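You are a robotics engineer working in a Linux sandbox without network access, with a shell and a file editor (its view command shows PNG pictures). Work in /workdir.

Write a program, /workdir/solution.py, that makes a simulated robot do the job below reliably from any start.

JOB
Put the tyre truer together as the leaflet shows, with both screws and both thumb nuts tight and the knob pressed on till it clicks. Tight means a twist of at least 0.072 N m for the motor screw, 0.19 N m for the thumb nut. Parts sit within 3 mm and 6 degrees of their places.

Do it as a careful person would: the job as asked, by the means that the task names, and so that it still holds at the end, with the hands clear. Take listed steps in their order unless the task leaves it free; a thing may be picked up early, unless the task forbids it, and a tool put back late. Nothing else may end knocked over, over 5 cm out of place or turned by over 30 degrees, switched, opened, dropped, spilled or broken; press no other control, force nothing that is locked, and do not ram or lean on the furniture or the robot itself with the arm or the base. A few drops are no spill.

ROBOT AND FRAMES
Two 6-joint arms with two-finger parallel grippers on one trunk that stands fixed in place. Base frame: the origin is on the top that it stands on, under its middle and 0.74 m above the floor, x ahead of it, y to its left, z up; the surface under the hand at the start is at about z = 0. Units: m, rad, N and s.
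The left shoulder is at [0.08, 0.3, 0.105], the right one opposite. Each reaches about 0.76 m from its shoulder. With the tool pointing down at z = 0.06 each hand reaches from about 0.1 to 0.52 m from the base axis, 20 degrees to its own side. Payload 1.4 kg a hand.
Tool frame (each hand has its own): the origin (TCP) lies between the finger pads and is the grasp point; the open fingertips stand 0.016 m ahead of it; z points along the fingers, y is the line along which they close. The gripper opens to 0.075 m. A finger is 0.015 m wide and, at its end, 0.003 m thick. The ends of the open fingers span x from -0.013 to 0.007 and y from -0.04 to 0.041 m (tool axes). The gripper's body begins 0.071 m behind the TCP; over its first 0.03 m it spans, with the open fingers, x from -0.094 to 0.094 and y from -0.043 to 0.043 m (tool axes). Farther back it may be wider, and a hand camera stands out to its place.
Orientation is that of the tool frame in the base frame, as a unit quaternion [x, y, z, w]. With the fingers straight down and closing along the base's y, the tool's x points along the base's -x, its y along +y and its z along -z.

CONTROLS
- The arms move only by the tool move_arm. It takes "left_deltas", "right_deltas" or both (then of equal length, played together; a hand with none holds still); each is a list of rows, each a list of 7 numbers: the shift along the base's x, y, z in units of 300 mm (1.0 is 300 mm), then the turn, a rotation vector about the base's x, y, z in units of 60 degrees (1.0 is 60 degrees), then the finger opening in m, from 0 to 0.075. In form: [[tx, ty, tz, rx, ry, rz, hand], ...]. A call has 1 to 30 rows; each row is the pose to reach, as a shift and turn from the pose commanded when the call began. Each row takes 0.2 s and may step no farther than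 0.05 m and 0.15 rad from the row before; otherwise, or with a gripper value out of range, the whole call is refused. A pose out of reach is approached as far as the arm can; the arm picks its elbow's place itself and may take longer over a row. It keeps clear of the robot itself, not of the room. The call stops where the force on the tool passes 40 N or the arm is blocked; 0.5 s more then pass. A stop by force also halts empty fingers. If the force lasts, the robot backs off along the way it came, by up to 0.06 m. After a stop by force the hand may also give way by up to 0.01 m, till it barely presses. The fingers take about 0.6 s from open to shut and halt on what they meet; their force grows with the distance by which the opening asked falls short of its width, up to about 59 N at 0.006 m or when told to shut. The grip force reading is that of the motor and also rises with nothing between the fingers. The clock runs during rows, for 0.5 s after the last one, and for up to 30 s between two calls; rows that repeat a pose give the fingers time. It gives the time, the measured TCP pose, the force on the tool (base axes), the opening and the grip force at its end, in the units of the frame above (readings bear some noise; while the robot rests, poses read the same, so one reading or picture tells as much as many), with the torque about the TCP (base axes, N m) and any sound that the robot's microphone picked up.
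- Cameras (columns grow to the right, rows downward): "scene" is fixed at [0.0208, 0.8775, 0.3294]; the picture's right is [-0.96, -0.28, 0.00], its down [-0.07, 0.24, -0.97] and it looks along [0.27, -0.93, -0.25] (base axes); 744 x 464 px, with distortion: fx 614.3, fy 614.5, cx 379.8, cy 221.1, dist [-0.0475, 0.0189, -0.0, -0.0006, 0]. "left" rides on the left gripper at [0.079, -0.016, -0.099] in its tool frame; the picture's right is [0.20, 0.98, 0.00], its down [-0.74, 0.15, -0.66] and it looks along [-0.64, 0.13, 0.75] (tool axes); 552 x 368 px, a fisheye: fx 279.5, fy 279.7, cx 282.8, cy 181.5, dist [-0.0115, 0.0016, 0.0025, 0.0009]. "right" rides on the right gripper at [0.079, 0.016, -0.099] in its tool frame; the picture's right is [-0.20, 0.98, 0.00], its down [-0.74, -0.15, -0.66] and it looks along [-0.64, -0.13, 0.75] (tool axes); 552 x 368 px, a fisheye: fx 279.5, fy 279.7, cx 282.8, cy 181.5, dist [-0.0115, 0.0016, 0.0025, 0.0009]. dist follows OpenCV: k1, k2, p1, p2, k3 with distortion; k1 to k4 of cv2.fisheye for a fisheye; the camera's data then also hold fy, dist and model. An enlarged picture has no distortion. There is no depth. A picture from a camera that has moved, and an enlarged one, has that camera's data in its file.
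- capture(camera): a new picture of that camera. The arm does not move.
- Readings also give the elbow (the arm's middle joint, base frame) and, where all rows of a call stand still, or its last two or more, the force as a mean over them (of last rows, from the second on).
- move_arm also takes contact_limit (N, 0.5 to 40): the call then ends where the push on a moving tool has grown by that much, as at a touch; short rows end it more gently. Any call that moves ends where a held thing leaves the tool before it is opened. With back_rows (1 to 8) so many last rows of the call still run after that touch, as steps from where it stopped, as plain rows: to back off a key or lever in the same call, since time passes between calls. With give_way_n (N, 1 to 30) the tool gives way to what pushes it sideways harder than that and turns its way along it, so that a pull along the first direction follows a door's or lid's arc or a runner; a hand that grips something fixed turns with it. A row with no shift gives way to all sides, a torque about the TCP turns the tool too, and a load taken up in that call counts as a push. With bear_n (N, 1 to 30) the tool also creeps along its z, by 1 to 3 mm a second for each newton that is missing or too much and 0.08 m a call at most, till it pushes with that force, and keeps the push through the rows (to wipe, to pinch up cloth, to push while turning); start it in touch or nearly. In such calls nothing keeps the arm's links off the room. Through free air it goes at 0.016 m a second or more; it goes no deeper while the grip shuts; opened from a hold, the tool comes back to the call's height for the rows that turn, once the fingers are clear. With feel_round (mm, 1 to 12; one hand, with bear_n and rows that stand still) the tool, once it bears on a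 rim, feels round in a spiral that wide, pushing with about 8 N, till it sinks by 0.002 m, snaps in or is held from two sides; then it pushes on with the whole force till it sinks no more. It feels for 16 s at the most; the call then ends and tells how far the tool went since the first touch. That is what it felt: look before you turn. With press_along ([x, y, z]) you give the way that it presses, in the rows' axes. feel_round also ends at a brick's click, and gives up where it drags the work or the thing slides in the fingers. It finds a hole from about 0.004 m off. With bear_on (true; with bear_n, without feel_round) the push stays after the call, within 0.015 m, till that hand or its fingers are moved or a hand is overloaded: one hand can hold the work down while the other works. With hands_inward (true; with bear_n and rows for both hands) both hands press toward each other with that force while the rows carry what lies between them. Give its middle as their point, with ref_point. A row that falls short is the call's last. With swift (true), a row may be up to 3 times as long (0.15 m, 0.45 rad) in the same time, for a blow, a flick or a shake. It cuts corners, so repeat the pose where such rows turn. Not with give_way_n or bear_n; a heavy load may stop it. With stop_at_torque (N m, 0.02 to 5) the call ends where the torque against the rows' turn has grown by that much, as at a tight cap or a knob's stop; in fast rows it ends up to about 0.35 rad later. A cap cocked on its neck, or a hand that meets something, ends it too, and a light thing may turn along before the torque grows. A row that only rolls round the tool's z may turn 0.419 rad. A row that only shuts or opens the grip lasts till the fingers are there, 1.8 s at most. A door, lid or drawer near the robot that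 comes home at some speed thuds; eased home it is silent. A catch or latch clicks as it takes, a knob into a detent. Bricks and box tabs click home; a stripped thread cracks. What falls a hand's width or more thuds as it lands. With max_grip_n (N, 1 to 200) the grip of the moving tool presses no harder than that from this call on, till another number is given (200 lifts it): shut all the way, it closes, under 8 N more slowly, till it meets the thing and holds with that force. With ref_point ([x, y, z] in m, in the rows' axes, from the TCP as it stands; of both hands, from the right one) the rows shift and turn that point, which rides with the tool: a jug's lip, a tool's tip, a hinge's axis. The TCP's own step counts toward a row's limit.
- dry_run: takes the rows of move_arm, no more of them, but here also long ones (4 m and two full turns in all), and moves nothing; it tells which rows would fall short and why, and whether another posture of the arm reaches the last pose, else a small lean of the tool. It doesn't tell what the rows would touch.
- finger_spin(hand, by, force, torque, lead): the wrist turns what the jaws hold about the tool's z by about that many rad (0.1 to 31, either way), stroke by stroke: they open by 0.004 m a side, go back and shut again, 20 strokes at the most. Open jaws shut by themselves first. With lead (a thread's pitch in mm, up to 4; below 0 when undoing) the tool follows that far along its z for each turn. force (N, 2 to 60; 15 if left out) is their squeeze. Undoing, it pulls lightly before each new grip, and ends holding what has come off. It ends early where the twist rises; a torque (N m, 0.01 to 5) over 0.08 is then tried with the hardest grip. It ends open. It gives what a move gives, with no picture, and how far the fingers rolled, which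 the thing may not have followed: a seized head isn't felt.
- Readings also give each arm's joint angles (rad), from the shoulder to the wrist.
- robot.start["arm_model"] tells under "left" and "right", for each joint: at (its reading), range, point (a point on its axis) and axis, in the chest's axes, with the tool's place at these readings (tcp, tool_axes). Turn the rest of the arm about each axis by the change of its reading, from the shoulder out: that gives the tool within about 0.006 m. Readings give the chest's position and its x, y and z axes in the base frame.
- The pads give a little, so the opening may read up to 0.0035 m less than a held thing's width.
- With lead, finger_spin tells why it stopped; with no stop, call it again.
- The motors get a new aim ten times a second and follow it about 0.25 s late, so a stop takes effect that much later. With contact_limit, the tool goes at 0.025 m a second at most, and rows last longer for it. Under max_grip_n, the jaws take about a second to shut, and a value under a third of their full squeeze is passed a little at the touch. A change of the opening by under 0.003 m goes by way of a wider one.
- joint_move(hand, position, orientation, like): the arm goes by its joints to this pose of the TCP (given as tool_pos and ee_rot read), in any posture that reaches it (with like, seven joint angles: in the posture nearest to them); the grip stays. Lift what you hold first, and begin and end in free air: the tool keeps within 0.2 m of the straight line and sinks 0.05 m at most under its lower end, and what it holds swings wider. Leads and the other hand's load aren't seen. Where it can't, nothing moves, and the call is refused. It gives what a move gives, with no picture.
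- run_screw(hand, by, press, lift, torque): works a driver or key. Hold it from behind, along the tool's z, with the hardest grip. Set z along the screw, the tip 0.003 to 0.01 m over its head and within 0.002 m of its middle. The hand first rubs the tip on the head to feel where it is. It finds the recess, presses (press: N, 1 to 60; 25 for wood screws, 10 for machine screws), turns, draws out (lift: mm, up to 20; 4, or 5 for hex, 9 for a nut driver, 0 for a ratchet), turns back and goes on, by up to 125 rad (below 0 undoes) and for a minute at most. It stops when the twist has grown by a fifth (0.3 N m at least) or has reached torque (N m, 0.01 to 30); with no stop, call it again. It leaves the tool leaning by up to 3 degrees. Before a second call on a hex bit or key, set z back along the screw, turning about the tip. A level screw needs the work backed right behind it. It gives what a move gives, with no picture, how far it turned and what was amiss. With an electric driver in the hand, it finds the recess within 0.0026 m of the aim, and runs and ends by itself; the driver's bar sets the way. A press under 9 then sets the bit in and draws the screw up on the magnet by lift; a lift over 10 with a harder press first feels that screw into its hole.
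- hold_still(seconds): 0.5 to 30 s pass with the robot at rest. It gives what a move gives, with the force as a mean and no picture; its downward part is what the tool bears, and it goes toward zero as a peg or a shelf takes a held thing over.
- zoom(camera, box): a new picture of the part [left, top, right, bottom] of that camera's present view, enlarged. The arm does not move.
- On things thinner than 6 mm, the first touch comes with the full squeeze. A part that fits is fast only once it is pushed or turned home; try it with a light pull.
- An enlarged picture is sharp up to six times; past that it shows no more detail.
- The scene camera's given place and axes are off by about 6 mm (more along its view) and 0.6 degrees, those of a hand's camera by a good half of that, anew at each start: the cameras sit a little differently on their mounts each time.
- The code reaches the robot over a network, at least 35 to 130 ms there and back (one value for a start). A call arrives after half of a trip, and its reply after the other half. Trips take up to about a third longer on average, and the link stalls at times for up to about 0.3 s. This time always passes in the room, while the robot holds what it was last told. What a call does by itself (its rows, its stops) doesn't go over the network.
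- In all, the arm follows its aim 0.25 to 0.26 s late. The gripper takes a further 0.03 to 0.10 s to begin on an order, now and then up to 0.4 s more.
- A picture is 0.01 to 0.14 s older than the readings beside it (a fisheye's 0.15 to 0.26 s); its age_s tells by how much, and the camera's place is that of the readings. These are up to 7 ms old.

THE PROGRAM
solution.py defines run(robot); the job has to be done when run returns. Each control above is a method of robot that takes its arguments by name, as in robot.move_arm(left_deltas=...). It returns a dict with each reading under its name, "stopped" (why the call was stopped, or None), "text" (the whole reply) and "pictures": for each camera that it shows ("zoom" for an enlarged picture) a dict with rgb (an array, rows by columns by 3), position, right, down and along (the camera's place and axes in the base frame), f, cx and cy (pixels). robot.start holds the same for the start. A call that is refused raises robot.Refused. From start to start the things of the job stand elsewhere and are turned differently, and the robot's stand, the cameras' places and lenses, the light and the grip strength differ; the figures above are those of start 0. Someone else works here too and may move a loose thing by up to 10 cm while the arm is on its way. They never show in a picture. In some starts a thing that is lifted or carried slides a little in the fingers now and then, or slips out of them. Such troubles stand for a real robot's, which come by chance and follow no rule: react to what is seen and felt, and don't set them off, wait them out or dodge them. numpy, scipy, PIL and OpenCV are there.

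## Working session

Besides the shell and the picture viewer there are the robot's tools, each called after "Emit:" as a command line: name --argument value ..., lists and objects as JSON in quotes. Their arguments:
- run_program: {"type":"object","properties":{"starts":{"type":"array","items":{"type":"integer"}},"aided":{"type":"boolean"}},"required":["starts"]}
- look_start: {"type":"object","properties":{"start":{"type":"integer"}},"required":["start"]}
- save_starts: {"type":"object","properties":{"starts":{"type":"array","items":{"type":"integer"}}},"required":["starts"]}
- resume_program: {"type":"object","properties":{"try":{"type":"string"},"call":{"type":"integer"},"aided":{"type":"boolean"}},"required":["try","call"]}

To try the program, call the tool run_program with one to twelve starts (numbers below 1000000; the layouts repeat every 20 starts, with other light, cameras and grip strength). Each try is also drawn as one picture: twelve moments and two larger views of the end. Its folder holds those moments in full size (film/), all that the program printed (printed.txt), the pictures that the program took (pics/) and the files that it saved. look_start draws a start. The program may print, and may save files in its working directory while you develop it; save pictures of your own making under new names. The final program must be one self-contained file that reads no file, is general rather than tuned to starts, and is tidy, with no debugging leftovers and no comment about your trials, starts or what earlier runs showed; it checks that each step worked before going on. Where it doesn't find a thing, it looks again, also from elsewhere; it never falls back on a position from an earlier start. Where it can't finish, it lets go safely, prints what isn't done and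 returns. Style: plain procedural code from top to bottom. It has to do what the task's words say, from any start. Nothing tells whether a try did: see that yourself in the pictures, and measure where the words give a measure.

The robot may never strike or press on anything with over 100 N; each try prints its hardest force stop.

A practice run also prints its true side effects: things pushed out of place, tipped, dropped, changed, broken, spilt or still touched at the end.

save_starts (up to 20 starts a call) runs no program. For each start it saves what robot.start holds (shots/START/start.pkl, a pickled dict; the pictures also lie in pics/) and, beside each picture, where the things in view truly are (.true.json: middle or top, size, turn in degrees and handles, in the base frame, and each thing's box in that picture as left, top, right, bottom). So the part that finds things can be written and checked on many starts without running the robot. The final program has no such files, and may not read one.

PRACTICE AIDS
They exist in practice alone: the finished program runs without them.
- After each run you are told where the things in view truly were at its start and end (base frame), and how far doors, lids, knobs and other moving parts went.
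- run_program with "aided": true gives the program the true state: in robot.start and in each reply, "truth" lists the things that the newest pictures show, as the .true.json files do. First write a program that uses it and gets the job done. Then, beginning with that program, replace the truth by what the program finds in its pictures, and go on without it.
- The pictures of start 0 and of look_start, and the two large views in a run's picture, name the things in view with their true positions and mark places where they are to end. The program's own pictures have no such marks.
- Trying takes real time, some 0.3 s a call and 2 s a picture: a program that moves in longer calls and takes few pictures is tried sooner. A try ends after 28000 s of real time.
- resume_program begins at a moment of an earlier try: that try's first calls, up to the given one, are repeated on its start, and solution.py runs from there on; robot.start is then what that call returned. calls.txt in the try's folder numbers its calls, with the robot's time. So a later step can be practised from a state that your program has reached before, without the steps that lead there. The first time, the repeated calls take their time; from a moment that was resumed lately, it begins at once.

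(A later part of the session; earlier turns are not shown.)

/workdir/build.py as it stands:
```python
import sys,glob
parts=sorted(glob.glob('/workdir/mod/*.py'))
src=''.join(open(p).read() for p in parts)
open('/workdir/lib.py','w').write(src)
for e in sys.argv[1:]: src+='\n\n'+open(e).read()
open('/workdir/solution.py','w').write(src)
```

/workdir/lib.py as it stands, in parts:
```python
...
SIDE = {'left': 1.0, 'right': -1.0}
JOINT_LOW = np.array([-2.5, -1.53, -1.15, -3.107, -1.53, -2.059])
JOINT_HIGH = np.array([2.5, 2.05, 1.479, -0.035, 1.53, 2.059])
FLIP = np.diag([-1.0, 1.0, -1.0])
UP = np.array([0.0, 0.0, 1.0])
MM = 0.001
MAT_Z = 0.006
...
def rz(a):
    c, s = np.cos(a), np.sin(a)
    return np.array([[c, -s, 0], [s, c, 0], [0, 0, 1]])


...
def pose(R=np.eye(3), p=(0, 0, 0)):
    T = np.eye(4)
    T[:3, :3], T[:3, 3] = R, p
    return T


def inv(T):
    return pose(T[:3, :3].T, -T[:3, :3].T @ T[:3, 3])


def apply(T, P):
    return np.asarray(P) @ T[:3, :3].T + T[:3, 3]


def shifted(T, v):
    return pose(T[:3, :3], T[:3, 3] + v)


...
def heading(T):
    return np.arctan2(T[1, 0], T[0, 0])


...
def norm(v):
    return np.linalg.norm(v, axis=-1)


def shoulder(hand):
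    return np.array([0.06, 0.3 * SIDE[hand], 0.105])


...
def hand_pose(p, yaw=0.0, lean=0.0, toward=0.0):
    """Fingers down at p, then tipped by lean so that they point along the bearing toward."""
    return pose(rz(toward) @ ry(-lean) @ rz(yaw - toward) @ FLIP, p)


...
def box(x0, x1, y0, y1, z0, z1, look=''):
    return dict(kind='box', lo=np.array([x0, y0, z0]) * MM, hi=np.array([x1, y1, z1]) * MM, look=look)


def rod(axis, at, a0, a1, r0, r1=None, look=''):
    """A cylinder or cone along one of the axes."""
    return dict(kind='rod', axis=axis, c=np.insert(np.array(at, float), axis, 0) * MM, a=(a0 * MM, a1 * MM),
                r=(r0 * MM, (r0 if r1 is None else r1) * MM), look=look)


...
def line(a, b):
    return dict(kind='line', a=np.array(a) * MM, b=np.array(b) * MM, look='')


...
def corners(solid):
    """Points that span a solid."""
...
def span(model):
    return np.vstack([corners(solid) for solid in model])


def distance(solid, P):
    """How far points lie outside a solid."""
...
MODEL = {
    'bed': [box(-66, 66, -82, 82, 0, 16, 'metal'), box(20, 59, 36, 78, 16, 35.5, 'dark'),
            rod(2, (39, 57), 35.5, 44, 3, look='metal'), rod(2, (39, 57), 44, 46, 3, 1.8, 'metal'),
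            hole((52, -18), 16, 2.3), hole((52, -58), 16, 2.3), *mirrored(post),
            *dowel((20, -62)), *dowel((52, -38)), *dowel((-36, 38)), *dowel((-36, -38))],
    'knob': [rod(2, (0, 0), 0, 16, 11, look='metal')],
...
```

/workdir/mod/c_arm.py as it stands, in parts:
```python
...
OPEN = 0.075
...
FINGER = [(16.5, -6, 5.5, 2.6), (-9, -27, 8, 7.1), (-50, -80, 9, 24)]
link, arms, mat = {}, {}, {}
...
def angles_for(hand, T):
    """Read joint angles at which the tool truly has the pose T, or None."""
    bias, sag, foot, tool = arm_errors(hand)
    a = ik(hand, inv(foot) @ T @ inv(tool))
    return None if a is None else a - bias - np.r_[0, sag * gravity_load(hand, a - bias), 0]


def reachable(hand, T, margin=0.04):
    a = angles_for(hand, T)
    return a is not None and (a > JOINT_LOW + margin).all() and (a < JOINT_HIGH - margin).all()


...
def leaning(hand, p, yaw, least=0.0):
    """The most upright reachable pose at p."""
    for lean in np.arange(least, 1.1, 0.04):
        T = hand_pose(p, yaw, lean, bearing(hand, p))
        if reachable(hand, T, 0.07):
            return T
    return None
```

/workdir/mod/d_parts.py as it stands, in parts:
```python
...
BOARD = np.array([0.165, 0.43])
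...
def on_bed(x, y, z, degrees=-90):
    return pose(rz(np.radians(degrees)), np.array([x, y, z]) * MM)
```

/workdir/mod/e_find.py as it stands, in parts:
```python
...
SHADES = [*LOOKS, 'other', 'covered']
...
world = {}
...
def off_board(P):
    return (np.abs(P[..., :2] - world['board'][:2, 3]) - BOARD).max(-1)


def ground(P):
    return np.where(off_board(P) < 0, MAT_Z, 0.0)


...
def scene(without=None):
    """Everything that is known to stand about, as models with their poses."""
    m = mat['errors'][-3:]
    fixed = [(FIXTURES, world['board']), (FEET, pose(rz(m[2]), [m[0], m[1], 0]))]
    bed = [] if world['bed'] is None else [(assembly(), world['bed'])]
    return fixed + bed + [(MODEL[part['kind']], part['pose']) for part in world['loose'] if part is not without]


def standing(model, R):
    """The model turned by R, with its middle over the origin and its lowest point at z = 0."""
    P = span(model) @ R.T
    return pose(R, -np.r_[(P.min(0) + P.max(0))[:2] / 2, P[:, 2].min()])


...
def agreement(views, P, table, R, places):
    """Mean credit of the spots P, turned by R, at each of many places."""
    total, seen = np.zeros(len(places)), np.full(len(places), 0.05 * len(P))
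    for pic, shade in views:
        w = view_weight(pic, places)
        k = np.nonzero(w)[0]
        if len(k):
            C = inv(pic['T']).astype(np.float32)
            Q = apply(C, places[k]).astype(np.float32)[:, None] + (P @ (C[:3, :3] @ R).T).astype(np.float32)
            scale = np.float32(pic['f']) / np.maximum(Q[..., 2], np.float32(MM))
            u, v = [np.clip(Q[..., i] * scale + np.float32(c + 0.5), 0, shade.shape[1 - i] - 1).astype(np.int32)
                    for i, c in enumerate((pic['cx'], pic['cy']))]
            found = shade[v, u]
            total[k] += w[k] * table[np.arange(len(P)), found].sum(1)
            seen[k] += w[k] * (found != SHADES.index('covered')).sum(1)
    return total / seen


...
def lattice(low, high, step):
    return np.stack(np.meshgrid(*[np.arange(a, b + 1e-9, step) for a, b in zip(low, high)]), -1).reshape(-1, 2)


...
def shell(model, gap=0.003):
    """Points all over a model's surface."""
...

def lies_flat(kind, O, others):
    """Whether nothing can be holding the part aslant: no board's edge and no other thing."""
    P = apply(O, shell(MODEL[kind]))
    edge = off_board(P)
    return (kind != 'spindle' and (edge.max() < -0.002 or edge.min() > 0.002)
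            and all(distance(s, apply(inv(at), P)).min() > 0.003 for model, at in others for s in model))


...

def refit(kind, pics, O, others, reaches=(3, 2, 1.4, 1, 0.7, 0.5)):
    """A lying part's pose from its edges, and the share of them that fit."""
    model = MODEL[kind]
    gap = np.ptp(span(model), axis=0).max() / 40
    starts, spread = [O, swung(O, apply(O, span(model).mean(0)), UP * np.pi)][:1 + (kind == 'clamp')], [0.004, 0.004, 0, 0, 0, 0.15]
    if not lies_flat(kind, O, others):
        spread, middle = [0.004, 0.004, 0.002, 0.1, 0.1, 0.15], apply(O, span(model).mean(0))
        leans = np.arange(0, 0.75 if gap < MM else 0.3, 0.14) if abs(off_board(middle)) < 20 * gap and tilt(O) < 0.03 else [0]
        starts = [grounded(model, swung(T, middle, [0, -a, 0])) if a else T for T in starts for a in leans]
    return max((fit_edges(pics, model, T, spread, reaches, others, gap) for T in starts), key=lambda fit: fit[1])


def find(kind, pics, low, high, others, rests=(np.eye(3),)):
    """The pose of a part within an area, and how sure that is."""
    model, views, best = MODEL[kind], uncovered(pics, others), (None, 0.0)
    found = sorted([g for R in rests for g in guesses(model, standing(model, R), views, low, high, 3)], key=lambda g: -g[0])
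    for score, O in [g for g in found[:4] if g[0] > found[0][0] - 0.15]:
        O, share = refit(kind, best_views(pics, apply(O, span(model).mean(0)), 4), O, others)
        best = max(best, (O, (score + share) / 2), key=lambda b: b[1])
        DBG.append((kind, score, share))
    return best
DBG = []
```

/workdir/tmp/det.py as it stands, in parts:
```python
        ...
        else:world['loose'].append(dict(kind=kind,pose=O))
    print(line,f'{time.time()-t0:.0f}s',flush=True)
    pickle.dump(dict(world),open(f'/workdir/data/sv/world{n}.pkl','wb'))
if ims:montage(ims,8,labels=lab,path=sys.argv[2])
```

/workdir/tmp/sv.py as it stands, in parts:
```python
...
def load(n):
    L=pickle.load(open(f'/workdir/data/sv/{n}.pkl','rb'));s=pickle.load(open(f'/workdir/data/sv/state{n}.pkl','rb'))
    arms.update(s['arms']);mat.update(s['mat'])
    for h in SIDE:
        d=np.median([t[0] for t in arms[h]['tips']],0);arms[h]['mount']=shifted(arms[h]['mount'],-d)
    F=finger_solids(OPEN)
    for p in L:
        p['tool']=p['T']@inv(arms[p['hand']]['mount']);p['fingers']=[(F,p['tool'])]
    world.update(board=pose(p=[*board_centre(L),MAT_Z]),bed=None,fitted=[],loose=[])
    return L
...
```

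View /workdir/tmp/a.png

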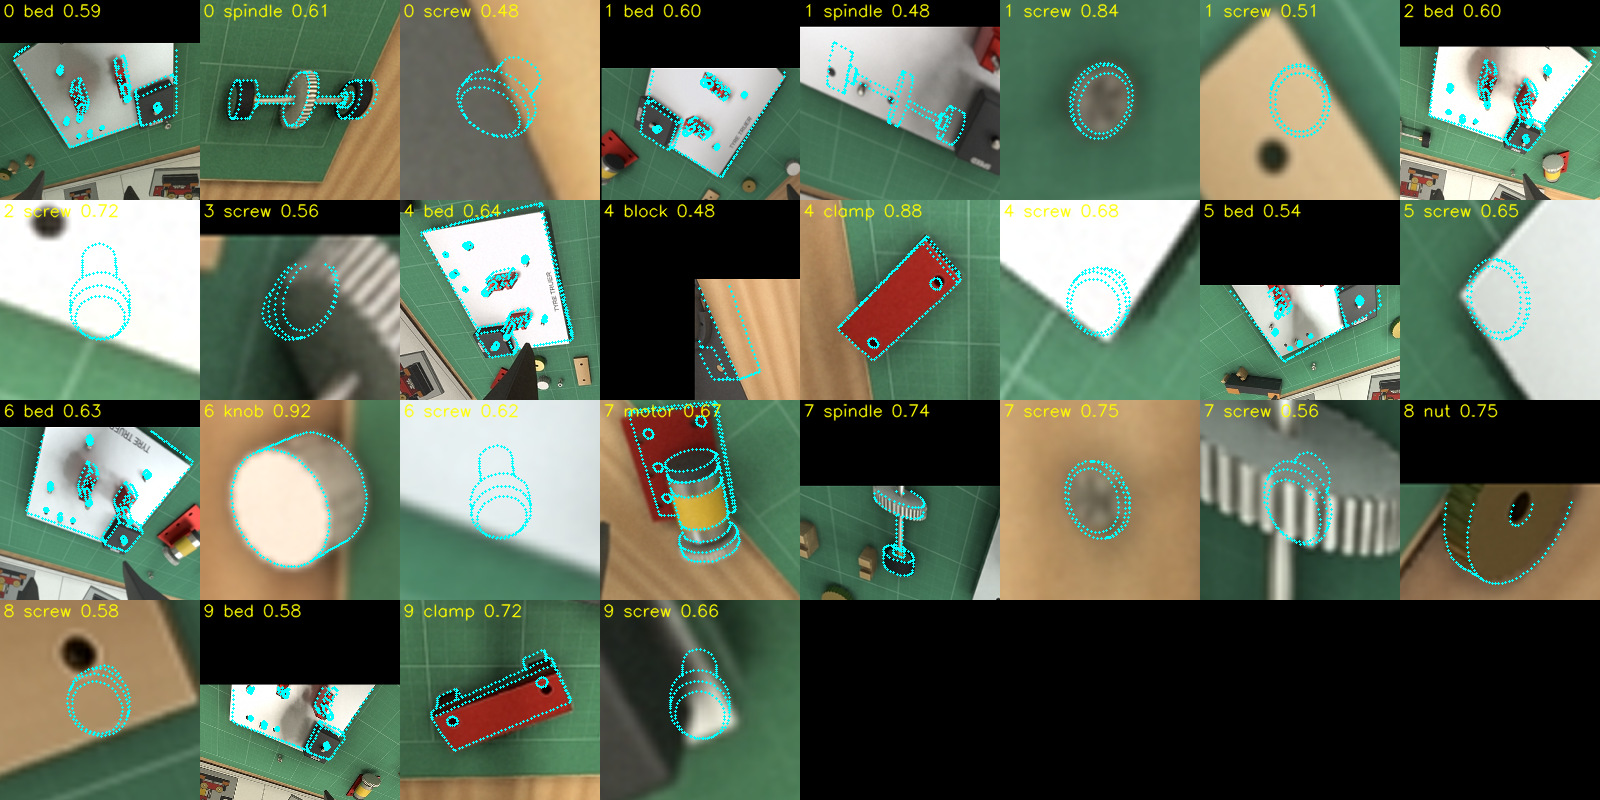

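```bash
cd /workdir && python - <<'E'
s=open('mod/e_find.py').read()
s=s.replace("seen[k] += w[k] * (found != SHADES.index('covered')).sum(1)","shown = (found != SHADES.index('covered')).mean(1)\n            seen[k] += w[k] * len(P) * np.sqrt(shown)")
s=s.replace('''def refit(kind, pics, O, others, reaches=(3, 2, 1.4, 1, 0.7, 0.5)):
    """A lying part's pose from its edges, and the share of them that fit."""
    model = MODEL[kind]
    gap = np.ptp(span(model), axis=0).max() / 40
''','''def refit(kind, pics, O, others):
    """A lying part's pose from its edges, and the share of them that fit."""
    model = MODEL[kind]
    gap = np.ptp(span(model), axis=0).max() / 40
    reaches = np.geomspace(1.5 + 2.5 * gap / MM, 0.5, 15 if gap > MM else 6)
''')
s=s.replace('''def lies_flat(kind, O, others):
    """Whether nothing can be holding the part aslant: no board's edge and no other thing."""
    P = apply(O, shell(MODEL[kind]))
    edge = off_board(P)
    return (kind != 'spindle' and (edge.max() < -0.002 or edge.min() > 0.002)
            and all(distance(s, apply(inv(at), P)).min() > 0.003 for model, at in others for s in model))
''','''def room(P, others):
    """The least distance from the points to any of these things."""
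    least, middle = np.inf, P.mean(0)
    radius = norm(P - middle).max()
    for model, O in others:
        Q, c = apply(inv(O), P), apply(inv(O), middle[None])
        for solid in model:
            if distance(solid, c)[0] - radius < min(least, 0.03):
                least = min(least, distance(solid, Q).min())
    return least


def lies_flat(kind, O, others):
    """Whether nothing can be holding the part aslant: no board's edge and no other thing."""
    P = apply(O, shell(MODEL[kind]))
    edge = off_board(P)
    return kind != 'spindle' and (edge.max() < -0.002 or edge.min() > 0.002) and room(P, others) > 0.003
''')
s=s.replace('''        best = max(best, (O, (score + share) / 2), key=lambda b: b[1])
        DBG.append((kind, score, share))
''','''        if room(apply(O, shell(model)), others) > -0.003:
            best = max(best, (O, (score + share) / 2), key=lambda b: b[1])
            DBG.append((kind, score, share))
''')
open('mod/e_find.py','w').write(s)
E
python build.py; cd tmp && (python det.py 'range(10)' a.png > o1 2>&1 & python det.py 'range(10,20)' b.png > o2 2>&1; wait; cat o1 o2); python -c "
import cv2,numpy as np
cv2.imwrite('a.png',np.vstack([cv2.imread('a.png'),cv2.imread('b.png')]))"
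```

```text
 0 | bed 0.79 0.72 | mot 0.85 0.84 | blo 0.68 0.89 | spi 0.69 0.78 | cla 0.88 0.88 | kno 0.94 0.98 | nut 0.95 0.83 | nut 0.83 0.88 | scr 0.94 0.71 | scr 0.85 0.77 | scr 0.54 0.31 !687 0 t0/0 13s
 1 | bed 0.77 0.64 | mot 0.57 0.82 | blo 0.86 0.89 | spi 0.74 0.64 | cla 0.85 0.73 | kno 0.79 0.92 | nut 0.89 0.87 | nut 0.97 0.76 | scr 0.94 0.84 | scr 0.86 0.75 !439 0 t0/0 | scr 0.33 0.27 !139 0 t4/0 10s
 2 | bed 0.79 0.55 | mot 0.77 0.90 | blo 0.72 0.92 | spi 0.69 0.76 | cla 0.95 0.78 | kno 0.89 0.97 | nut 0.89 0.91 | nut 0.85 0.85 | scr 0.83 0.84 | scr 0.85 0.70 | scr 0.28 0.28 !233 0 t0/0 11s
 3 | bed 0.80 0.71 | mot 0.81 0.85 | blo 0.64 0.91 | spi 0.68 0.78 | cla 0.92 0.77 | kno 0.88 0.96 | nut 0.92 0.79 | nut 0.78 0.89 | scr 0.85 0.69 | scr 0.53 0.78 | scr 0.32 0.35 !90 0 t11/0 10s
 4 | bed 0.82 0.72 | mot 0.65 0.92 | blo 0.61 0.29 !404 19 t0/0 | spi 0.76 0.81 | cla 0.93 0.96 | kno 0.88 0.95 | nut 0.69 0.86 | nut 0.68 0.85 | scr 0.79 0.75 | scr 0.79 0.64 | scr 0.53 0.34 !450 0 t0/0 12s
 5 | bed 0.77 0.73 | mot 0.79 0.89 | blo 0.61 0.90 | spi 0.59 0.81 | cla 0.90 0.83 | kno 0.91 0.89 | nut 0.90 0.87 | nut 0.81 0.88 | scr 0.92 0.86 | scr 0.82 0.73 | scr 0.54 0.43 !570 0 t0/0 9s
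 6 | bed 0.79 0.68 | mot 0.71 0.77 | blo 0.67 0.93 | spi 0.75 0.77 | cla 0.91 0.83 | kno 0.81 0.98 !3 0 t22/22 | nut 0.88 0.82 | nut 0.80 0.80 | scr 0.81 0.84 | scr 0.84 0.79 | scr 0.28 0.22 !111 0 t4/0 10s
 7 | bed 0.79 0.71 | mot 0.67 0.82 | blo 0.87 0.84 | spi 0.64 0.76 !0 1 t1/13 | cla 0.94 0.81 | kno 0.88 0.97 | nut 0.86 0.88 | nut 0.84 0.88 | scr 0.93 0.76 | scr 0.81 0.69 !176 0 t0/0 | scr 0.30 0.16 !144 0 t0/0 9s
 8 | bed 0.79 0.72 | mot 0.70 0.87 | blo 0.76 0.94 | spi 0.54 0.77 | cla 0.88 0.78 | kno 0.93 0.88 | nut 0.90 0.91 | nut 0.74 0.70 !2 0 t28/35 | scr 0.93 0.72 | scr 0.87 0.78 | scr 0.30 0.45 !126 0 t3/0 11s
 9 | bed 0.76 0.53 | mot 0.67 0.84 | blo 0.85 0.91 | spi 0.78 0.74 | cla 0.83 0.91 | kno 0.93 0.96 | nut 0.92 0.93 | nut 0.88 0.87 | scr 0.80 0.75 | scr 0.75 0.72 | scr 0.22 0.38 !72 0 t0/0 8s
10 | bed 0.75 0.70 | mot 0.81 0.89 | blo 0.77 0.88 | spi 0.65 0.74 | cla 0.91 0.74 | kno 0.87 0.89 | nut 0.92 0.84 | nut 0.93 0.77 | scr 0.84 0.81 | scr 0.54 0.66 | scr 0.35 0.39 !166 0 t43/0 11s
11 | bed 0.78 0.48 | mot 0.69 0.82 | blo 0.61 0.99 | spi 0.77 0.80 | cla 0.91 0.82 | kno 0.91 0.94 | nut 0.92 0.87 | nut 0.91 0.87 | scr 0.89 0.79 | scr 0.82 0.82 | scr 0.54 0.34 !532 0 t0/0 12s
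12 | bed 0.80 0.71 | mot 0.64 0.78 | blo 0.71 0.96 | spi 0.69 0.83 | cla 0.84 0.90 | kno 0.90 0.97 | nut 0.93 0.87 | nut 0.86 0.88 | scr 0.90 0.73 | scr 0.82 0.81 | scr 0.24 0.16 !451 0 t0/0 11s
13 | bed 0.76 0.76 | mot 0.84 0.91 | blo 0.67 0.92 | spi 0.85 0.80 | cla 0.94 0.76 | kno 0.90 0.95 | nut 0.90 0.88 | nut 0.57 0.90 !4 0 t32/31 | scr 0.85 0.79 | scr 0.84 0.74 !269 0 t0/0 | scr 0.44 0.43 !400 0 t15/0 10s
14 | bed 0.76 0.68 | mot 0.64 0.84 | blo 0.72 0.96 | spi 0.70 0.70 | cla 0.94 0.84 | kno 0.86 0.91 | nut 0.75 0.80 | nut 0.71 0.80 | scr 0.88 0.84 | scr 0.84 0.63 !107 0 t0/0 | scr 0.64 0.09 !334 0 t0/0 9s
15 | bed 0.78 0.70 | mot 0.82 0.88 | blo 0.79 0.85 | spi 0.73 0.71 | cla 0.86 0.81 | kno 0.84 0.93 | nut 0.91 0.86 | nut 0.61 0.82 | scr 0.88 0.87 !441 0 t0/0 | scr 0.93 0.79 | scr 0.31 0.24 !490 0 t2/0 7s
16 | bed 0.79 0.72 | mot 0.74 0.87 !4 -0 t11/12 | blo 0.66 0.95 | spi 0.68 0.74 | cla 0.91 0.92 | kno 0.75 0.96 | nut 0.98 0.92 | nut 0.80 0.83 | scr 0.81 0.80 | scr 0.70 0.80 | screw - 12s
17 | bed 0.81 0.71 | mot 0.77 0.84 | blo 0.86 0.83 | spi 0.80 0.71 | cla 0.67 0.35 !7 -176 t0/0 | kno 0.87 0.98 | nut 0.91 0.83 | nut 0.90 0.83 | scr 0.95 0.79 | scr 0.81 0.79 | scr 0.55 0.08 !226 0 t0/0 10s
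18 | bed 0.79 0.70 | mot 0.77 0.88 | blo 0.75 0.83 | spi 0.75 0.79 | cla 0.84 0.87 | kno 0.87 0.94 | nut 0.83 0.84 | nut 0.63 0.82 | scr 0.77 0.79 | scr 0.78 0.74 | scr 0.56 0.06 !330 0 t0/0 12s
19 | bed 0.75 0.47 | mot 0.61 0.86 | blo 0.68 0.90 | spi 0.74 0.81 | cla 0.92 0.87 | kno 0.81 0.91 | nut 0.92 0.85 | nut 0.88 0.86 | scr 0.87 0.80 | scr 0.79 0.66 | scr 0.35 0.44 !83 0 t2/0 9s
```

View /workdir/tmp/a.png

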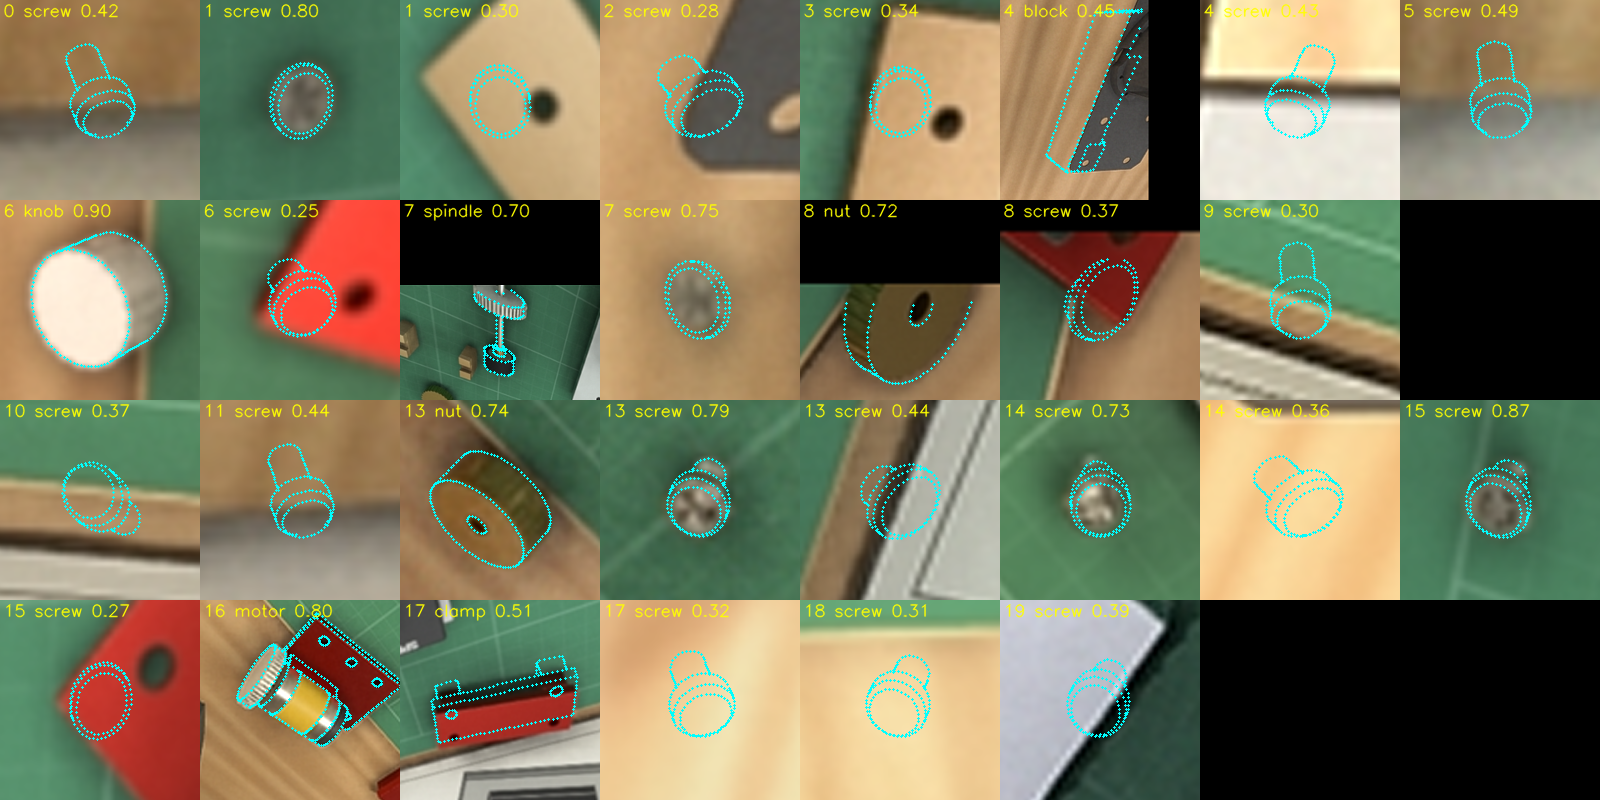

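```bash
cd /workdir
grep -h -E "hover|lag|  try|settle" runs/02[2-8]*/log.txt runs/01[4-9]*/log.txt | cut -c1-130 | head -70; cat runs/028*/log.txt | head -30 | cut -c1-200
```

```text
  settle True [  0.06  -1.57   2.37  -4.32 -10.7   -6.92]
  settle True [-0.05 -1.08  1.1   2.    0.67 -2.19]
  settle True [-0.27  0.45 -3.62  1.7   1.99 -1.29]
  hover [-1.48 -0.12 -2.79 -2.23  6.92 -4.96]
  hover [ 1.32 -0.63  2.38  1.56 -4.91  0.42]
  try True [-0.54  0.05 -1.32 -0.48  0.95  3.81] F [ 7.6 -3.7  2.3] None
  try True [-0.84 -0.48 -1.19 -1.6   4.75  3.72] F [ 0.2  0.5 -0.1] None
  try True [-1.13 -0.64 -2.09 -1.    0.24  0.89] F [0.3 0.7 0.6] None
  try False [-2.58 -0.15 -5.7   3.41  7.8   0.45] F [ 3.9 -1.7  3.2] None
  try False [ 0.86 -0.82 -5.83 -0.59 -1.67  4.03] F [ 6.6 -2.2  5.1] None
  try True [-1.   -0.15 -0.97 -4.14  2.54 -0.06] F [0.4 0.4 1.2] None
  try True [-0.68 -0.2  -1.8  -3.72  8.28 -0.72] F [0.3 0.2 0.8] None
  try True [-0.75  0.53 -1.55 -5.45  0.65 -0.16] F [ 0.  -0.4  0.6] None
  try True [-1.04 -0.18  0.37 -3.66  3.43 -2.58] F [ 4.6 -2.5  1.1] None
  try False [-0.76  0.97 -5.74  3.08  7.07 -1.04] F [ 5.9 -2.4  5.1] None
  try False [ 0.71  0.11 -5.86  1.3   2.61 -3.66] F [ 8.1 -2.7  6.4] None
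  try True [-0.43  0.49 -1.93  1.38 -0.47  4.54] F [1.7 0.5 1.1] None
  try True [-0.62 -0.23 -1.81 -2.37 -4.2  -0.75] F [0.5 0.2 1.1] None
  try True [-1.01  0.04 -2.12 -0.18 -3.62  1.86] F [ 1.  -0.9  1.4] None
  try True [-0.91 -0.2   0.27 -4.07 -1.75  1.6 ] F [0.3 1.2 1.3] None
  try False [-0.59  0.16 -5.85 -3.62 -3.21 -0.59] F [ 3.9 -1.9  4.4] None
  try True [-1.5  -0.98 -1.14 -5.31  3.96  2.87] F [-1.5  1.1  1.1] None
  try True [-0.46 -0.77 -0.7  -1.21  1.44  0.36] F [0.7 0.  1.4] None
lag [  33.67 -189.6  -121.08  104.56  462.59 2952.02]
  settle True [  0.3   -1.6    0.86  -0.49 -10.79  -1.14]
  settle True [ 0.58 -0.06  0.46  0.98  1.69 -2.76]
  hover [-1.93 -0.77 -2.43  1.04  6.63 -7.71]
  hover [ 0.67  0.2   0.85 -0.95  0.71  4.29]
  try True [ 0.12 -0.26  0.59 -1.44  1.22 -3.23] F [1.2 1.4 1.1] None
lag [-1.09 -0.87 -2.4  -1.15  8.25 -6.22]
  settle True [ 0.28 -1.74  0.57  4.04 -1.38 -7.39]
  settle True [-0.35  0.04 -0.55  5.1   0.1  -3.48]
  hover [-1.67 -0.67 -2.44  3.93  7.37 -5.02]
  hover [ 0.79  0.04  1.11 -1.12 -1.82  1.1 ]
  try True [-0.15 -0.2  -0.66 -4.25  1.66  0.27] F [ 6.3 -3.7  1.8] None
lag [-0.83 -0.88 -2.93 -1.77  7.73 -2.69]
  settle True [ 0.34 -3.3  -0.87  2.64 -6.5  -8.23]
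  settle True [ 1.55  1.32  2.6   0.27 -0.48  2.21]
  settle True [ 0.53 -0.59  0.91 -0.61 -2.34 -0.06]
  hover [-0.5   0.22 -0.69  0.42  5.41 -2.64]
  hover [ 0.32  0.06 -1.85 -2.29  0.94 -0.22]
  try True [-0.44  0.07 -0.39  1.03  1.54  2.18] F [ 3.5 -1.7  3.5] None
lag [-0.7  -0.02 -4.14 -1.    7.75 -0.45]
9   settle True [-0.61 -2.62 -2.77  1.38  3.61 -6.06]
12   settle True [ 0.23 -0.17  1.04  0.98  0.37  1.43]
15   settle True [ 1.09  0.02  0.98 -0.46 -0.53 -1.21]
35   hover [-1.18 -0.28 -1.89  3.38  8.26 -1.77]
39   hover [ 0.67 -0.52  1.   -3.   -0.81 -3.31]
45   try False [-0.07  0.73 -4.94  0.71 -0.06  4.83] F [ 6.1 -2.8  6.1] None
53   try False [-0.23 -0.74 -4.96  0.99 -0.51  0.13] F [ 3.7 -0.6  5.4] None
61   try False [-0.37 -0.06 -4.82  0.88 -0.45 -1.55] F [ 2.6 -0.6  3.4] None
67   try False [-1.09  0.46 -5.07  2.01  2.23  2.11] F [ 4.3 -2.   4. ] None
73   try True [ 1.29 -0.84 -1.67 -2.27 -7.8  -0.48] F [ 1.4 -0.4  3.1] None
76 lag [-0.63 -1.34 -4.    0.24  0.38 -2.9 ]
  settle True [-0.21 -2.27  0.46  1.89  3.04 -4.49]
  settle True [ 0.29 -0.45 -0.15  0.98 -4.79 -1.24]
  settle True [ 0.01 -0.24 -1.05  1.64  1.22 -9.06]
hover t 102.5 stop None p [404.23  54.85  72.17] F [ 1.1 -1.7 -0.6] gap 52.3 58.7 {}
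  settle True [ 0.02 -1.99 -2.09  3.16 -2.3  -6.28]
  settle True [ 0.97 -0.44  2.46  2.22 -4.67 -4.27]
  settle True [ 0.23 -0.44 -0.21  0.8  -0.8   1.65]
  settle True [  0.73  -2.96   0.98  -3.66 -13.27  -6.73]
  settle True [-0.37  0.57 -1.32  2.61  1.6   3.78]
  settle True [ 0.68 -0.23  1.64  0.46 -2.5  -0.17]
  settle True [-0.31 -2.06 -0.03  3.88 -4.6  -9.46]
  settle True [ 0.62  0.11  1.13  2.41 -4.81 -0.42]
  settle True [-0.05  0.12 -1.19 -1.33 -1.53 -0.53]
lag [ -1.49  -0.1  -11.93   3.73  15.18   0.63]
5 refine screw [ 0.98 -0.09  0.   -0.    0.    0.  ] 0.91
9   settle True [-0.61 -2.62 -2.77  1.38  3.61 -6.06]
12   settle True [ 0.23 -0.17  1.04  0.98  0.37  1.43]
15   settle True [ 1.09  0.02  0.98 -0.46 -0.53 -1.21]
17 grasp t 135.6 stop None p [468.06 153.23  27.16] F [-1.6  1.3 -0.4] gap 7.7 44.2 {}
20 in hand [ 0.35 -0.05  0.08 13.8  -6.86 -0.07] 0.69
21 lift t 136.9 stop None p [467.35 153.66  42.54] F [-1.1  0.  -1.5] gap 7.7 44.0 {}
22 in hand [  0.32  -0.13  -0.05  14.2  -13.88  -0.45] 0.77
31 refine bed [-0.45  0.11 -0.   -0.   -0.    1.15] 0.69
35   hover [-1.18 -0.28 -1.89  3.38  8.26 -1.77]
39   hover [ 0.67 -0.52  1.   -3.   -0.81 -3.31]
45   try False [-0.07  0.73 -4.94  0.71 -0.06  4.83] F [ 6.1 -2.8  6.1] None
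53   try False [-0.23 -0.74 -4.96  0.99 -0.51  0.13] F [ 3.7 -0.6  5.4] None
61   try False [-0.37 -0.06 -4.82  0.88 -0.45 -1.55] F [ 2.6 -0.6  3.4] None
67   try False [-1.09  0.46 -5.07  2.01  2.23  2.11] F [ 4.3 -2.   4. ] None
73   try True [ 1.29 -0.84 -1.67 -2.27 -7.8  -0.48] F [ 1.4 -0.4  3.1] None
76     bed moved [-0.22  0.07  2.81] 0.89 part [ 0.02 -0.    2.02] 0.9
76 lag [-0.63 -1.34 -4.    0.24  0.38 -2.9 ]
82 0 turned 86 F [-2.6  1.6  0.7] tq [0.01 0.05 0.05] 0.0077 44.2 (0.006, 0.1) None
90     bed moved [-0.04 -0.6   6.71] 0.94 part [-0.02 -0.    2.64] 0.53
90     err [ 0.09  2.96  2.77  4.2   6.42 16.85] trim [ 0.05  1.48 -0.62]
94     err [ 0.8   1.02 -0.52 -0.86  0.37 -1.26] trim [ 0.45  1.99 -0.88]
103 1 turned 85 F [-2.9  1.2  0.8] tq [0.04 0.04 0.06] 0.0079 22.7 (0.006, 0.1) None
110     bed moved [-0.47  0.25  4.66] 0.92 part [-0.05  0.02  2.02] 0.41
110     err [ 0.67  0.21  1.92 -2.58 -8.44  8.15] trim [0.78 2.1  0.08]
121 2 turned 85 F [ 0.3 -0.2  0.2] tq [-0.02  0.03  0.02] 0.0077 43.4 (0.006, 0.1) None
129     bed moved [-0.23 -0.23  3.85] 0.9 part [ 0.01 -0.01  1.  ] 0.42
129     err [ 0.41  0.19 -0.33 -1.47 -3.06 -3.86] trim [ 0.99  2.19 -0.08]
140 3 turned 85 F [-1.2  0.  -0.4] tq [0.02 0.05 0.05] 0.0077 44.0 (0.006, 0.1) None
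149     bed moved [0.   0.31 0.46] 0.92 part [ 0.07 -0.02  0.14] 0.36
```

```bash
cd /workdir && python - <<'E'
s=open('mod/e_find.py').read()
a=s.index('def room(');b=s.index('def lies_flat')
s=s[:a]+'''def obstacles(others):
    """The solids of these things, and the bounds of each in the outer axes."""
    solids = [(solid, inv(O), apply(O, corners(solid))) for model, O in others for solid in model if len(corners(solid))]
    return [s[:2] for s in solids], np.array([s[2].min(0) for s in solids]), np.array([s[2].max(0) for s in solids])


def room(P, near, most=0.02):
    """The least distance from the points to the obstacles, where that is under most."""
    solids, low, high = near
    apart = np.maximum(low - P.max(0), P.min(0) - high).max(1)
    for i in np.argsort(apart):
        if apart[i] < most:
            most = min(most, distance(solids[i][0], apply(solids[i][1], P)).min())
    return most


'''+s[b:]
s=s.replace("room(P, others) > 0.003","room(P, obstacles(others)) > 0.003").replace("room(apply(O, shell(model)), others)","room(apply(O, shell(model)), obstacles(others))")
open('mod/e_find.py','w').write(s)
s=open('mod/c_arm.py').read()
s=s.replace('''def reachable(hand, T, margin=0.04):
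    a = angles_for(hand, T)
    return a is not None and (a > JOINT_LOW + margin).all() and (a < JOINT_HIGH - margin).all()
''','''def spare(hand, T):
    """How far the joint nearest to its limit is from it at the pose T."""
    a = angles_for(hand, T)
    return -1.0 if a is None else np.minimum(a - JOINT_LOW, JOINT_HIGH - a).min()
''').replace("if reachable(hand, T, 0.07):","if spare(hand, T) > 0.07:")
open('mod/c_arm.py','w').write(s)
E
mv mod/f_move.py tmp/f_move_old.py
cat > mod/f_plan.py <<'E'


# ---------------------------------------------------------------- choosing grasps

LEANS = (0, 0.15, -0.15, 0.3, -0.3, 0.45, 0.6)
ALL_ROUND = np.arange(24) * np.pi / 12
ALONG, ACROSS = (0, np.pi), (np.pi / 2, -np.pi / 2)


def pinch(at, yaw, lean, depth, aside=0.0):
    """Tool pose in a part's axes at which the fingertips reach depth past the point at (all in mm)."""
    return hand_pose(np.array(at) * MM, yaw, lean, yaw) @ pose(p=np.array([-aside, 0, depth - 15.5]) * MM)


def grasp(width, at, depth, yaws, leans, cost=0.0):
    """Tool poses that the part's symmetry makes one and the same grasp."""
    return dict(width=width * MM, cost=cost, poses=[pinch(at, yaw, lean, depth) for yaw in yaws for lean in leans])


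GRASPS = {
    'knob': [grasp(22, (0, 0, 11), 5, ALL_ROUND, [lean]) for lean in LEANS],
    'motor': [grasp(53.3, (-14.65, -28.5, 25.6), 5.6, [yaw], [lean]) for yaw in ACROSS for lean in LEANS]
    + [grasp(28, (-12, -28.5, 25.6), 5, [yaw], [lean], 0.5) for yaw in ALONG for lean in LEANS],
    'screw': [grasp(8.7, (0, 0, 11.15), 3.15, ALL_ROUND, [lean]) for lean in LEANS],
    'spindle': [grasp(6.4, (0, 0, 15.8), -5, ACROSS, LEANS)]
    + [grasp(31.6, (0, 0, 15.8), 4, ALONG, [lean], 1.0) for lean in LEANS],
    'clamp': [grasp(25, (x, 0, 15.4), 3, [yaw], [lean], abs(x) / 60) for x in (0, -12, 12) for yaw in ALONG for lean in LEANS],
    'nut': [grasp(24.6, (0, 0, 10), 4, ALL_ROUND, [lean]) for lean in LEANS],
    'block': [grasp(18.8, (x, 0, 34.5), 3.5, [yaw], [lean], abs(x) / 60) for x in (0, -15, 15) for yaw in ALONG for lean in LEANS],
}
# Heights over a part's seat (mm) at which it meets its pins and at which it is let go, and how far the jaws open then.
FIT = {'knob': (9.8, 0, 10), 'motor': (11, 0, 10), 'screw': (10.6, 6.7, 5), 'spindle': (8.6, 0, 8), 'clamp': (28, 6, 6),
       'nut': (9.3, 8, 12), 'block': (11, 4, 3)}


def finger_points(stations, gap):
    """Points on the outside of the finger on the side of +y, closed."""
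    z, *sizes = np.array(FINGER[::-1]).T
    P = []
    for level in stations:
        x0, x1, thick = [np.interp(level, z, size) for size in sizes]
        P += [(x, y, level) for x in np.linspace(x0, x1, int((x1 - x0) / gap) + 2)
              for y in (0, thick * np.interp(x, (x0, x0 + 0.5 * (x1 - x0)), (0.6, 1)))]
    return np.array(P) * MM


FINGER_POINTS = [finger_points(np.linspace(16.5, -9, 11), 2.5), finger_points(np.linspace(-14, -50, 8), 6)]
# The gripper's body, the wrist, and the camera on its stalk.
BODY_POINTS = [shell([box(-94, 9, -45, 45, -101, -55)], 0.012), shell([rod(2, (-44, 0), -250, -101, 48)], 0.03),
               shell([box(9, 98, -36, 36, -135, -82)], 0.015)]


def hand_points(opening):
    return [np.vstack([(P + [0, opening / 2, 0]) * [1, s, 1] for s in (-1, 1)]) for P in FINGER_POINTS] + BODY_POINTS


def clearance(clouds, T, near, most=0.008):
    """The least distance to the obstacles and the least height over the ground of points that ride on the tool."""
    height = np.inf
    for P in [apply(T, cloud) for cloud in clouds]:
        most, height = room(P, near, most), min(height, (P[:, 2] - ground(P)).min())
    return most, height


def effort(hand, T, opening, lift, near):
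    """How awkward it is to work at the pose T and up to lift over it; inf where that can't be done."""
    free = spare(hand, T)
    free = min(free, spare(hand, shifted(T, UP * lift))) if free > 0.05 else free
    if free < 0.05:
        return np.inf
    clouds = hand_points(opening)
    clear, height = clearance(clouds, T, near)
    if clear < 0.7 * MM or height < MM:
        return np.inf
    clear = min(clear, clearance(clouds[:2], shifted(T, UP * 0.012), near)[0], clearance(clouds[1:], T, near)[1])
    return (3 * (1 - clear / 0.008) ** 2 + max(0, 1 - free / 0.2) ** 2 + 2 * np.arccos(min(-T[2, 2], 1)) ** 2
            + (norm(T[:2, 3] - shoulder(hand)[:2]) / 0.52) ** 6)


def options(kind, O, slack, lift, near, among=None):
    """For each hand and grasp that can hold the part at O: the least effort, its tool pose in the part's axes, the opening."""
    found = {}
    for hand, i in among or [(hand, i) for hand in SIDE for i in range(len(GRASPS[kind]))]:
        entry = GRASPS[kind][i]
        for extra, cost in slack:
            opening = min(entry['width'] + extra, OPEN)
            best = min([(effort(hand, O @ G, opening, lift, near) + cost + entry['cost'], G, opening) for G in entry['poses']],
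                       key=lambda option: option[0])
            if best[0] < found.get((hand, i), [np.inf])[0]:
                found[hand, i] = best
            if best[0] < 1.5:
                break
    return found


TO_TAKE = ((0.016, 0), (0.011, 0.3), (0.007, 1.0))


def free_spots(kind, near):
    """A few places on the mat, well apart, with room for the part whichever way it is turned."""
    radius, centre = norm(apply(standing(MODEL[kind], np.eye(3)), span(MODEL[kind]))[:, :2]).max(), world['board'][:2, 3]
    edge = BOARD - radius - 0.008
    places = [(room(np.array([[*p, MAT_Z + 0.003]]), near, radius + 0.035) - radius, p)
              for p in lattice(centre - edge, centre + edge, 0.0125)]
    places = sorted([(abs(p[0] - 0.27) + 0.3 * abs(p[1]) - 6 * clear, *p) for clear, p in places if clear > 0.008])
    chosen = []
    for _, x, y in places:
        if len(chosen) < 5 and all(np.hypot(x - p[0], y - p[1]) > 0.09 for p in chosen):
            chosen.append(np.array([x, y, MAT_Z]))
    return chosen


def plan(part, seat):
    """The next carry toward a seat: the hand, its grasp, how it takes the part, how it lets go, and where if not there."""
    kind, near = part['kind'], obstacles(scene(part))
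    mouth, release, slack = np.array(FIT[kind]) * MM
    takes = options(kind, part['pose'], TO_TAKE, 0.025, near)
    puts = options(kind, shifted(seat, UP * release), [(slack, 0)], mouth - release + 0.012, near)
    best, least = None, np.inf
    for key in takes.keys() & puts.keys():
        if takes[key][0] + 2 * puts[key][0] < least:
            best, least = (*key, takes[key], puts[key], None), takes[key][0] + 2 * puts[key][0]
    if not takes or not puts:
        return None
    floor = min(t[0] for t in takes.values()) + 2 * min(p[0] for p in puts.values()) + 1.5
    takes, puts = [dict(sorted(found.items(), key=lambda item: item[1][0])[:8]) for found in (takes, puts)]
    yaws = (0,) if kind in ('knob', 'screw', 'nut') else ALL_ROUND[::2]
    for spot in free_spots(kind, near) if least > floor + 0.5 else ():
        for S in [pose(rz(yaw), spot) @ standing(MODEL[kind], np.eye(3)) for yaw in yaws]:
            again = options(kind, S, TO_TAKE[:1], 0.025, near, puts)
            downs = options(kind, S, TO_TAKE[1:2], 0.025, near, takes) if again else {}
            for key in downs:
                cost = 1.5 + takes[key][0] + downs[key][0] + min(again[k][0] + 2 * puts[k][0] for k in again)
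                if cost < least:
                    best, least = (*key, takes[key], downs[key], S), cost
        if least < floor + 1.5:
            break
    DBG.append(least)
    return best


# Turning by strokes: the height of the pinch on the part, how far past it the fingertips reach, how far aside on the pads
# it lies, the opening and the lift for going back (mm), and the leans to choose from.
STROKE = {'screw': (11.15, 2.8, 2, 13.5, 8, (0.1, 0.18, 0.26)), 'nut': (10, 4, 0, 40, 0, (0, 0.1, 0.2, 0.3, 0.4))}


def plan_strokes(kind, seat, near):
    """The hand, the tool's pose in the seat's axes at the start of a clockwise stroke, and the stroke's angle."""
    level, depth, aside, opening, lift, leans = STROKE[kind]
    clouds, step, best = hand_points(opening * MM), np.pi / 24, (0, None)
    for hand in SIDE:
        for lean in leans:
            poses = [pinch((0, 0, level), -i * step, lean, depth, aside) for i in range(48)]
            good = [min(spare(hand, seat @ G), spare(hand, shifted(seat @ G, UP * (lift + FIT[kind][1]) * MM))) > 0.07
                    and clearance(clouds, shifted(seat @ G, UP * 0.002), near)[0] > 0.0012 for G in poses]
            for first in range(48):
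                n = min((good[first:] + good[:first] + [False]).index(False) - 1, 26)
                best = max(best, (n * (1 - 0.6 * lean), (hand, poses[first], n * step)), key=lambda b: b[0])
    return best[1]
E
python - <<'E'
s=open('/workdir/mod/d_parts.py').read()
s+='''

# The leaflet's steps: each part with its seat on the bed.
STEPS = [('knob', on_bed(39, 57, 36.2)), ('motor', on_bed(52, -38, 16)), ('screw', on_bed(52, -18, 10)),
         ('screw', on_bed(52, -58, 10)), ('spindle', on_bed(-10.9, 0, 25.9)), ('clamp', on_bed(-6.5, 0, 46)),
         ('nut', on_bed(-1, 26, 64.7)), ('nut', on_bed(-1, -26, 64.7)), ('block', on_bed(-36, 0, 16))]
'''
open('/workdir/mod/d_parts.py','w').write(s)
E
python build.py; cat > tmp/pl.py <<'E'
from sv import *
def info(h,T): 
    a=angles_for(h,T);return f'l{np.degrees(np.arccos(-T[2,2])):.0f}y{np.degrees(heading(T@pose(FLIP))):.0f}'
for n in eval(sys.argv[1]):
    s=pickle.load(open(f'/workdir/data/sv/state{n}.pkl','rb'));arms.update(s['arms']);mat.update(s['mat'])
    if n in(4,8,13):mat['errors']*=0
    world.update(pickle.load(open(f'/workdir/data/sv/world{n}.pkl','rb')))
    sc=[p for p in world['loose'] if p['kind']=='screw']
    if len(sc)>2:world['loose']=[p for p in world['loose'] if p is not sc[2]]
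    if n==4:[p for p in world['loose'] if p['kind']=='block'][0]['pose']=pose(rz(0.5),[0.43,-0.47,0.006])
    t0=time.time();line=f'{n:2d} bed {world["bed"][:2,3]*1e3}'
    for kind,at in STEPS:
        part=[p for p in world['loose'] if p['kind']==kind][0];seat=world['bed']@at;line+=f'\n   {kind}'
        for k in range(3):
            r=plan(part,seat)
            if r is None: line+=f' NONE at {part["pose"][:3,3]}';break
            h,i,take,put,S=r
            line+=f' [{h[0]}{i} {take[0]:.1f} {info(h,part["pose"]@take[1])} -> {put[0]:.1f} {info(h,(seat if S is None else S)@put[1])}]'
            if S is None:break
            part['pose']=S
        world['loose']=[p for p in world['loose'] if p is not part]
        if kind in STROKE:
            r=plan_strokes(kind,seat,obstacles(scene()));line+=f' stroke {r[0]} {info(r[0],seat@r[1])} {np.degrees(r[2]):.0f}' if r else ' NO STROKE'
        world['fitted'].append((kind,at))
    print(line.replace('\n  ',' |' ) if len(sys.argv)>2 else line,f'{time.time()-t0:.0f}s',flush=True)
E
cd tmp; python pl.py '[0,1,2,4]'
```

```text
 0 bed [385.08  77.14]
   knob [l0 0.0 l0y1 -> 0.5 l0y75]
   motor [l1 0.6 l9y-109 -> 0.4 l9y-0]
   screw [l1 0.1 l9y60 -> 2.5 l9y-90] NO STROKE
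   screw [l0 0.7 l0y30 -> 1.9 l0y75] NO STROKE
   spindle [r0 0.3 l1y93 -> 0.9 l17y-0]
   clamp [l11 0.1 l10y-8 -> 0.8 l17y90]
   nut [r0 0.0 l0y5 -> 0.4 l0y0] [l1 0.2 l9y-60 -> 0.2 l9y-30] stroke left l6y82 195
   nut [r3 0.5 l17y16 -> 0.8 l17y45] stroke left l6y75 195
   block [r0 0.0 l0y-9 -> 0.3 l0y-60] [l15 0.6 l9y-60 -> 2.8 l9y-90] 4s
 1 bed [331.  -73.6]
   knob [r0 0.0 l2y-4 -> 0.5 l0y-60]
   motor [l1 0.3 l9y-26 -> 0.4 l9y60] [r1 0.7 l9y60 -> 0.2 l9y0]
   screw [l0 0.0 l0y47 -> 0.4 l0y0] [r0 0.3 l0y0 -> 1.3 l0y-15] NO STROKE
   screw [r0 0.0 l0y0 -> 1.2 l0y-75] NO STROKE
   spindle [r0 0.2 l1y83 -> 0.1 l0y0]
   clamp [r7 0.2 l0y81 -> 0.1 l0y90]
   nut [r0 0.1 l0y5 -> 0.1 l0y-60] stroke right l0y158 195
   nut [r0 0.0 l0y-0 -> 0.1 l0y-75] stroke right l0y150 195
   block [r0 0.0 l0y-63 -> 0.3 l0y-90] [r35 0.3 l0y90 -> 2.6 l0y90] 5s
 2 bed [372.94 -35.48]
   knob [l0 0.0 l0y54 -> 0.7 l0y-149]
   motor [l8 0.4 l9y-45 -> 0.3 l9y-90] [l3 0.2 l17y90 -> 1.7 l17y1]
   screw [l4 1.0 l17y90 -> 3.2 l17y61] NO STROKE
   screw [r0 0.0 l0y0 -> 1.4 l0y-74] NO STROKE
   spindle [r0 0.5 l16y3 -> 0.3 l9y1]
   clamp [r10 0.2 l18y-28 -> 0.6 l17y91]
   nut [l2 0.1 l9y64 -> 0.4 l9y-149] stroke left l6y68 195
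   nut [r2 0.2 l9y-135 -> 0.3 l9y151] stroke right l6y121 165
   block [r36 0.4 l13y28 -> 2.9 l9y91] 3s
 4 bed [ 381.01 -126.76]
   knob [r0 0.5 l0y160 -> 0.6 l0y-75]
   motor [l1 1.0 l9y-42 -> 0.5 l9y-0] [r0 0.1 l0y-0 -> 0.1 l0y-0]
   screw [r0 0.2 l0y-0 -> 1.3 l0y-15] NO STROKE
   screw [r0 0.4 l0y135 -> 1.3 l0y-75] NO STROKE
   spindle [r0 0.2 l0y-27 -> 0.1 l0y-0]
   clamp [r7 0.0 l3y44 -> 0.2 l0y90]
   nut [r0 0.3 l0y113 -> 0.1 l0y-75] stroke right l0y150 195
   nut [r0 0.0 l0y2 -> 0.1 l0y-75] stroke right l0y142 195
   block [r28 0.6 l0y29 -> 2.8 l0y-90] 4s
```

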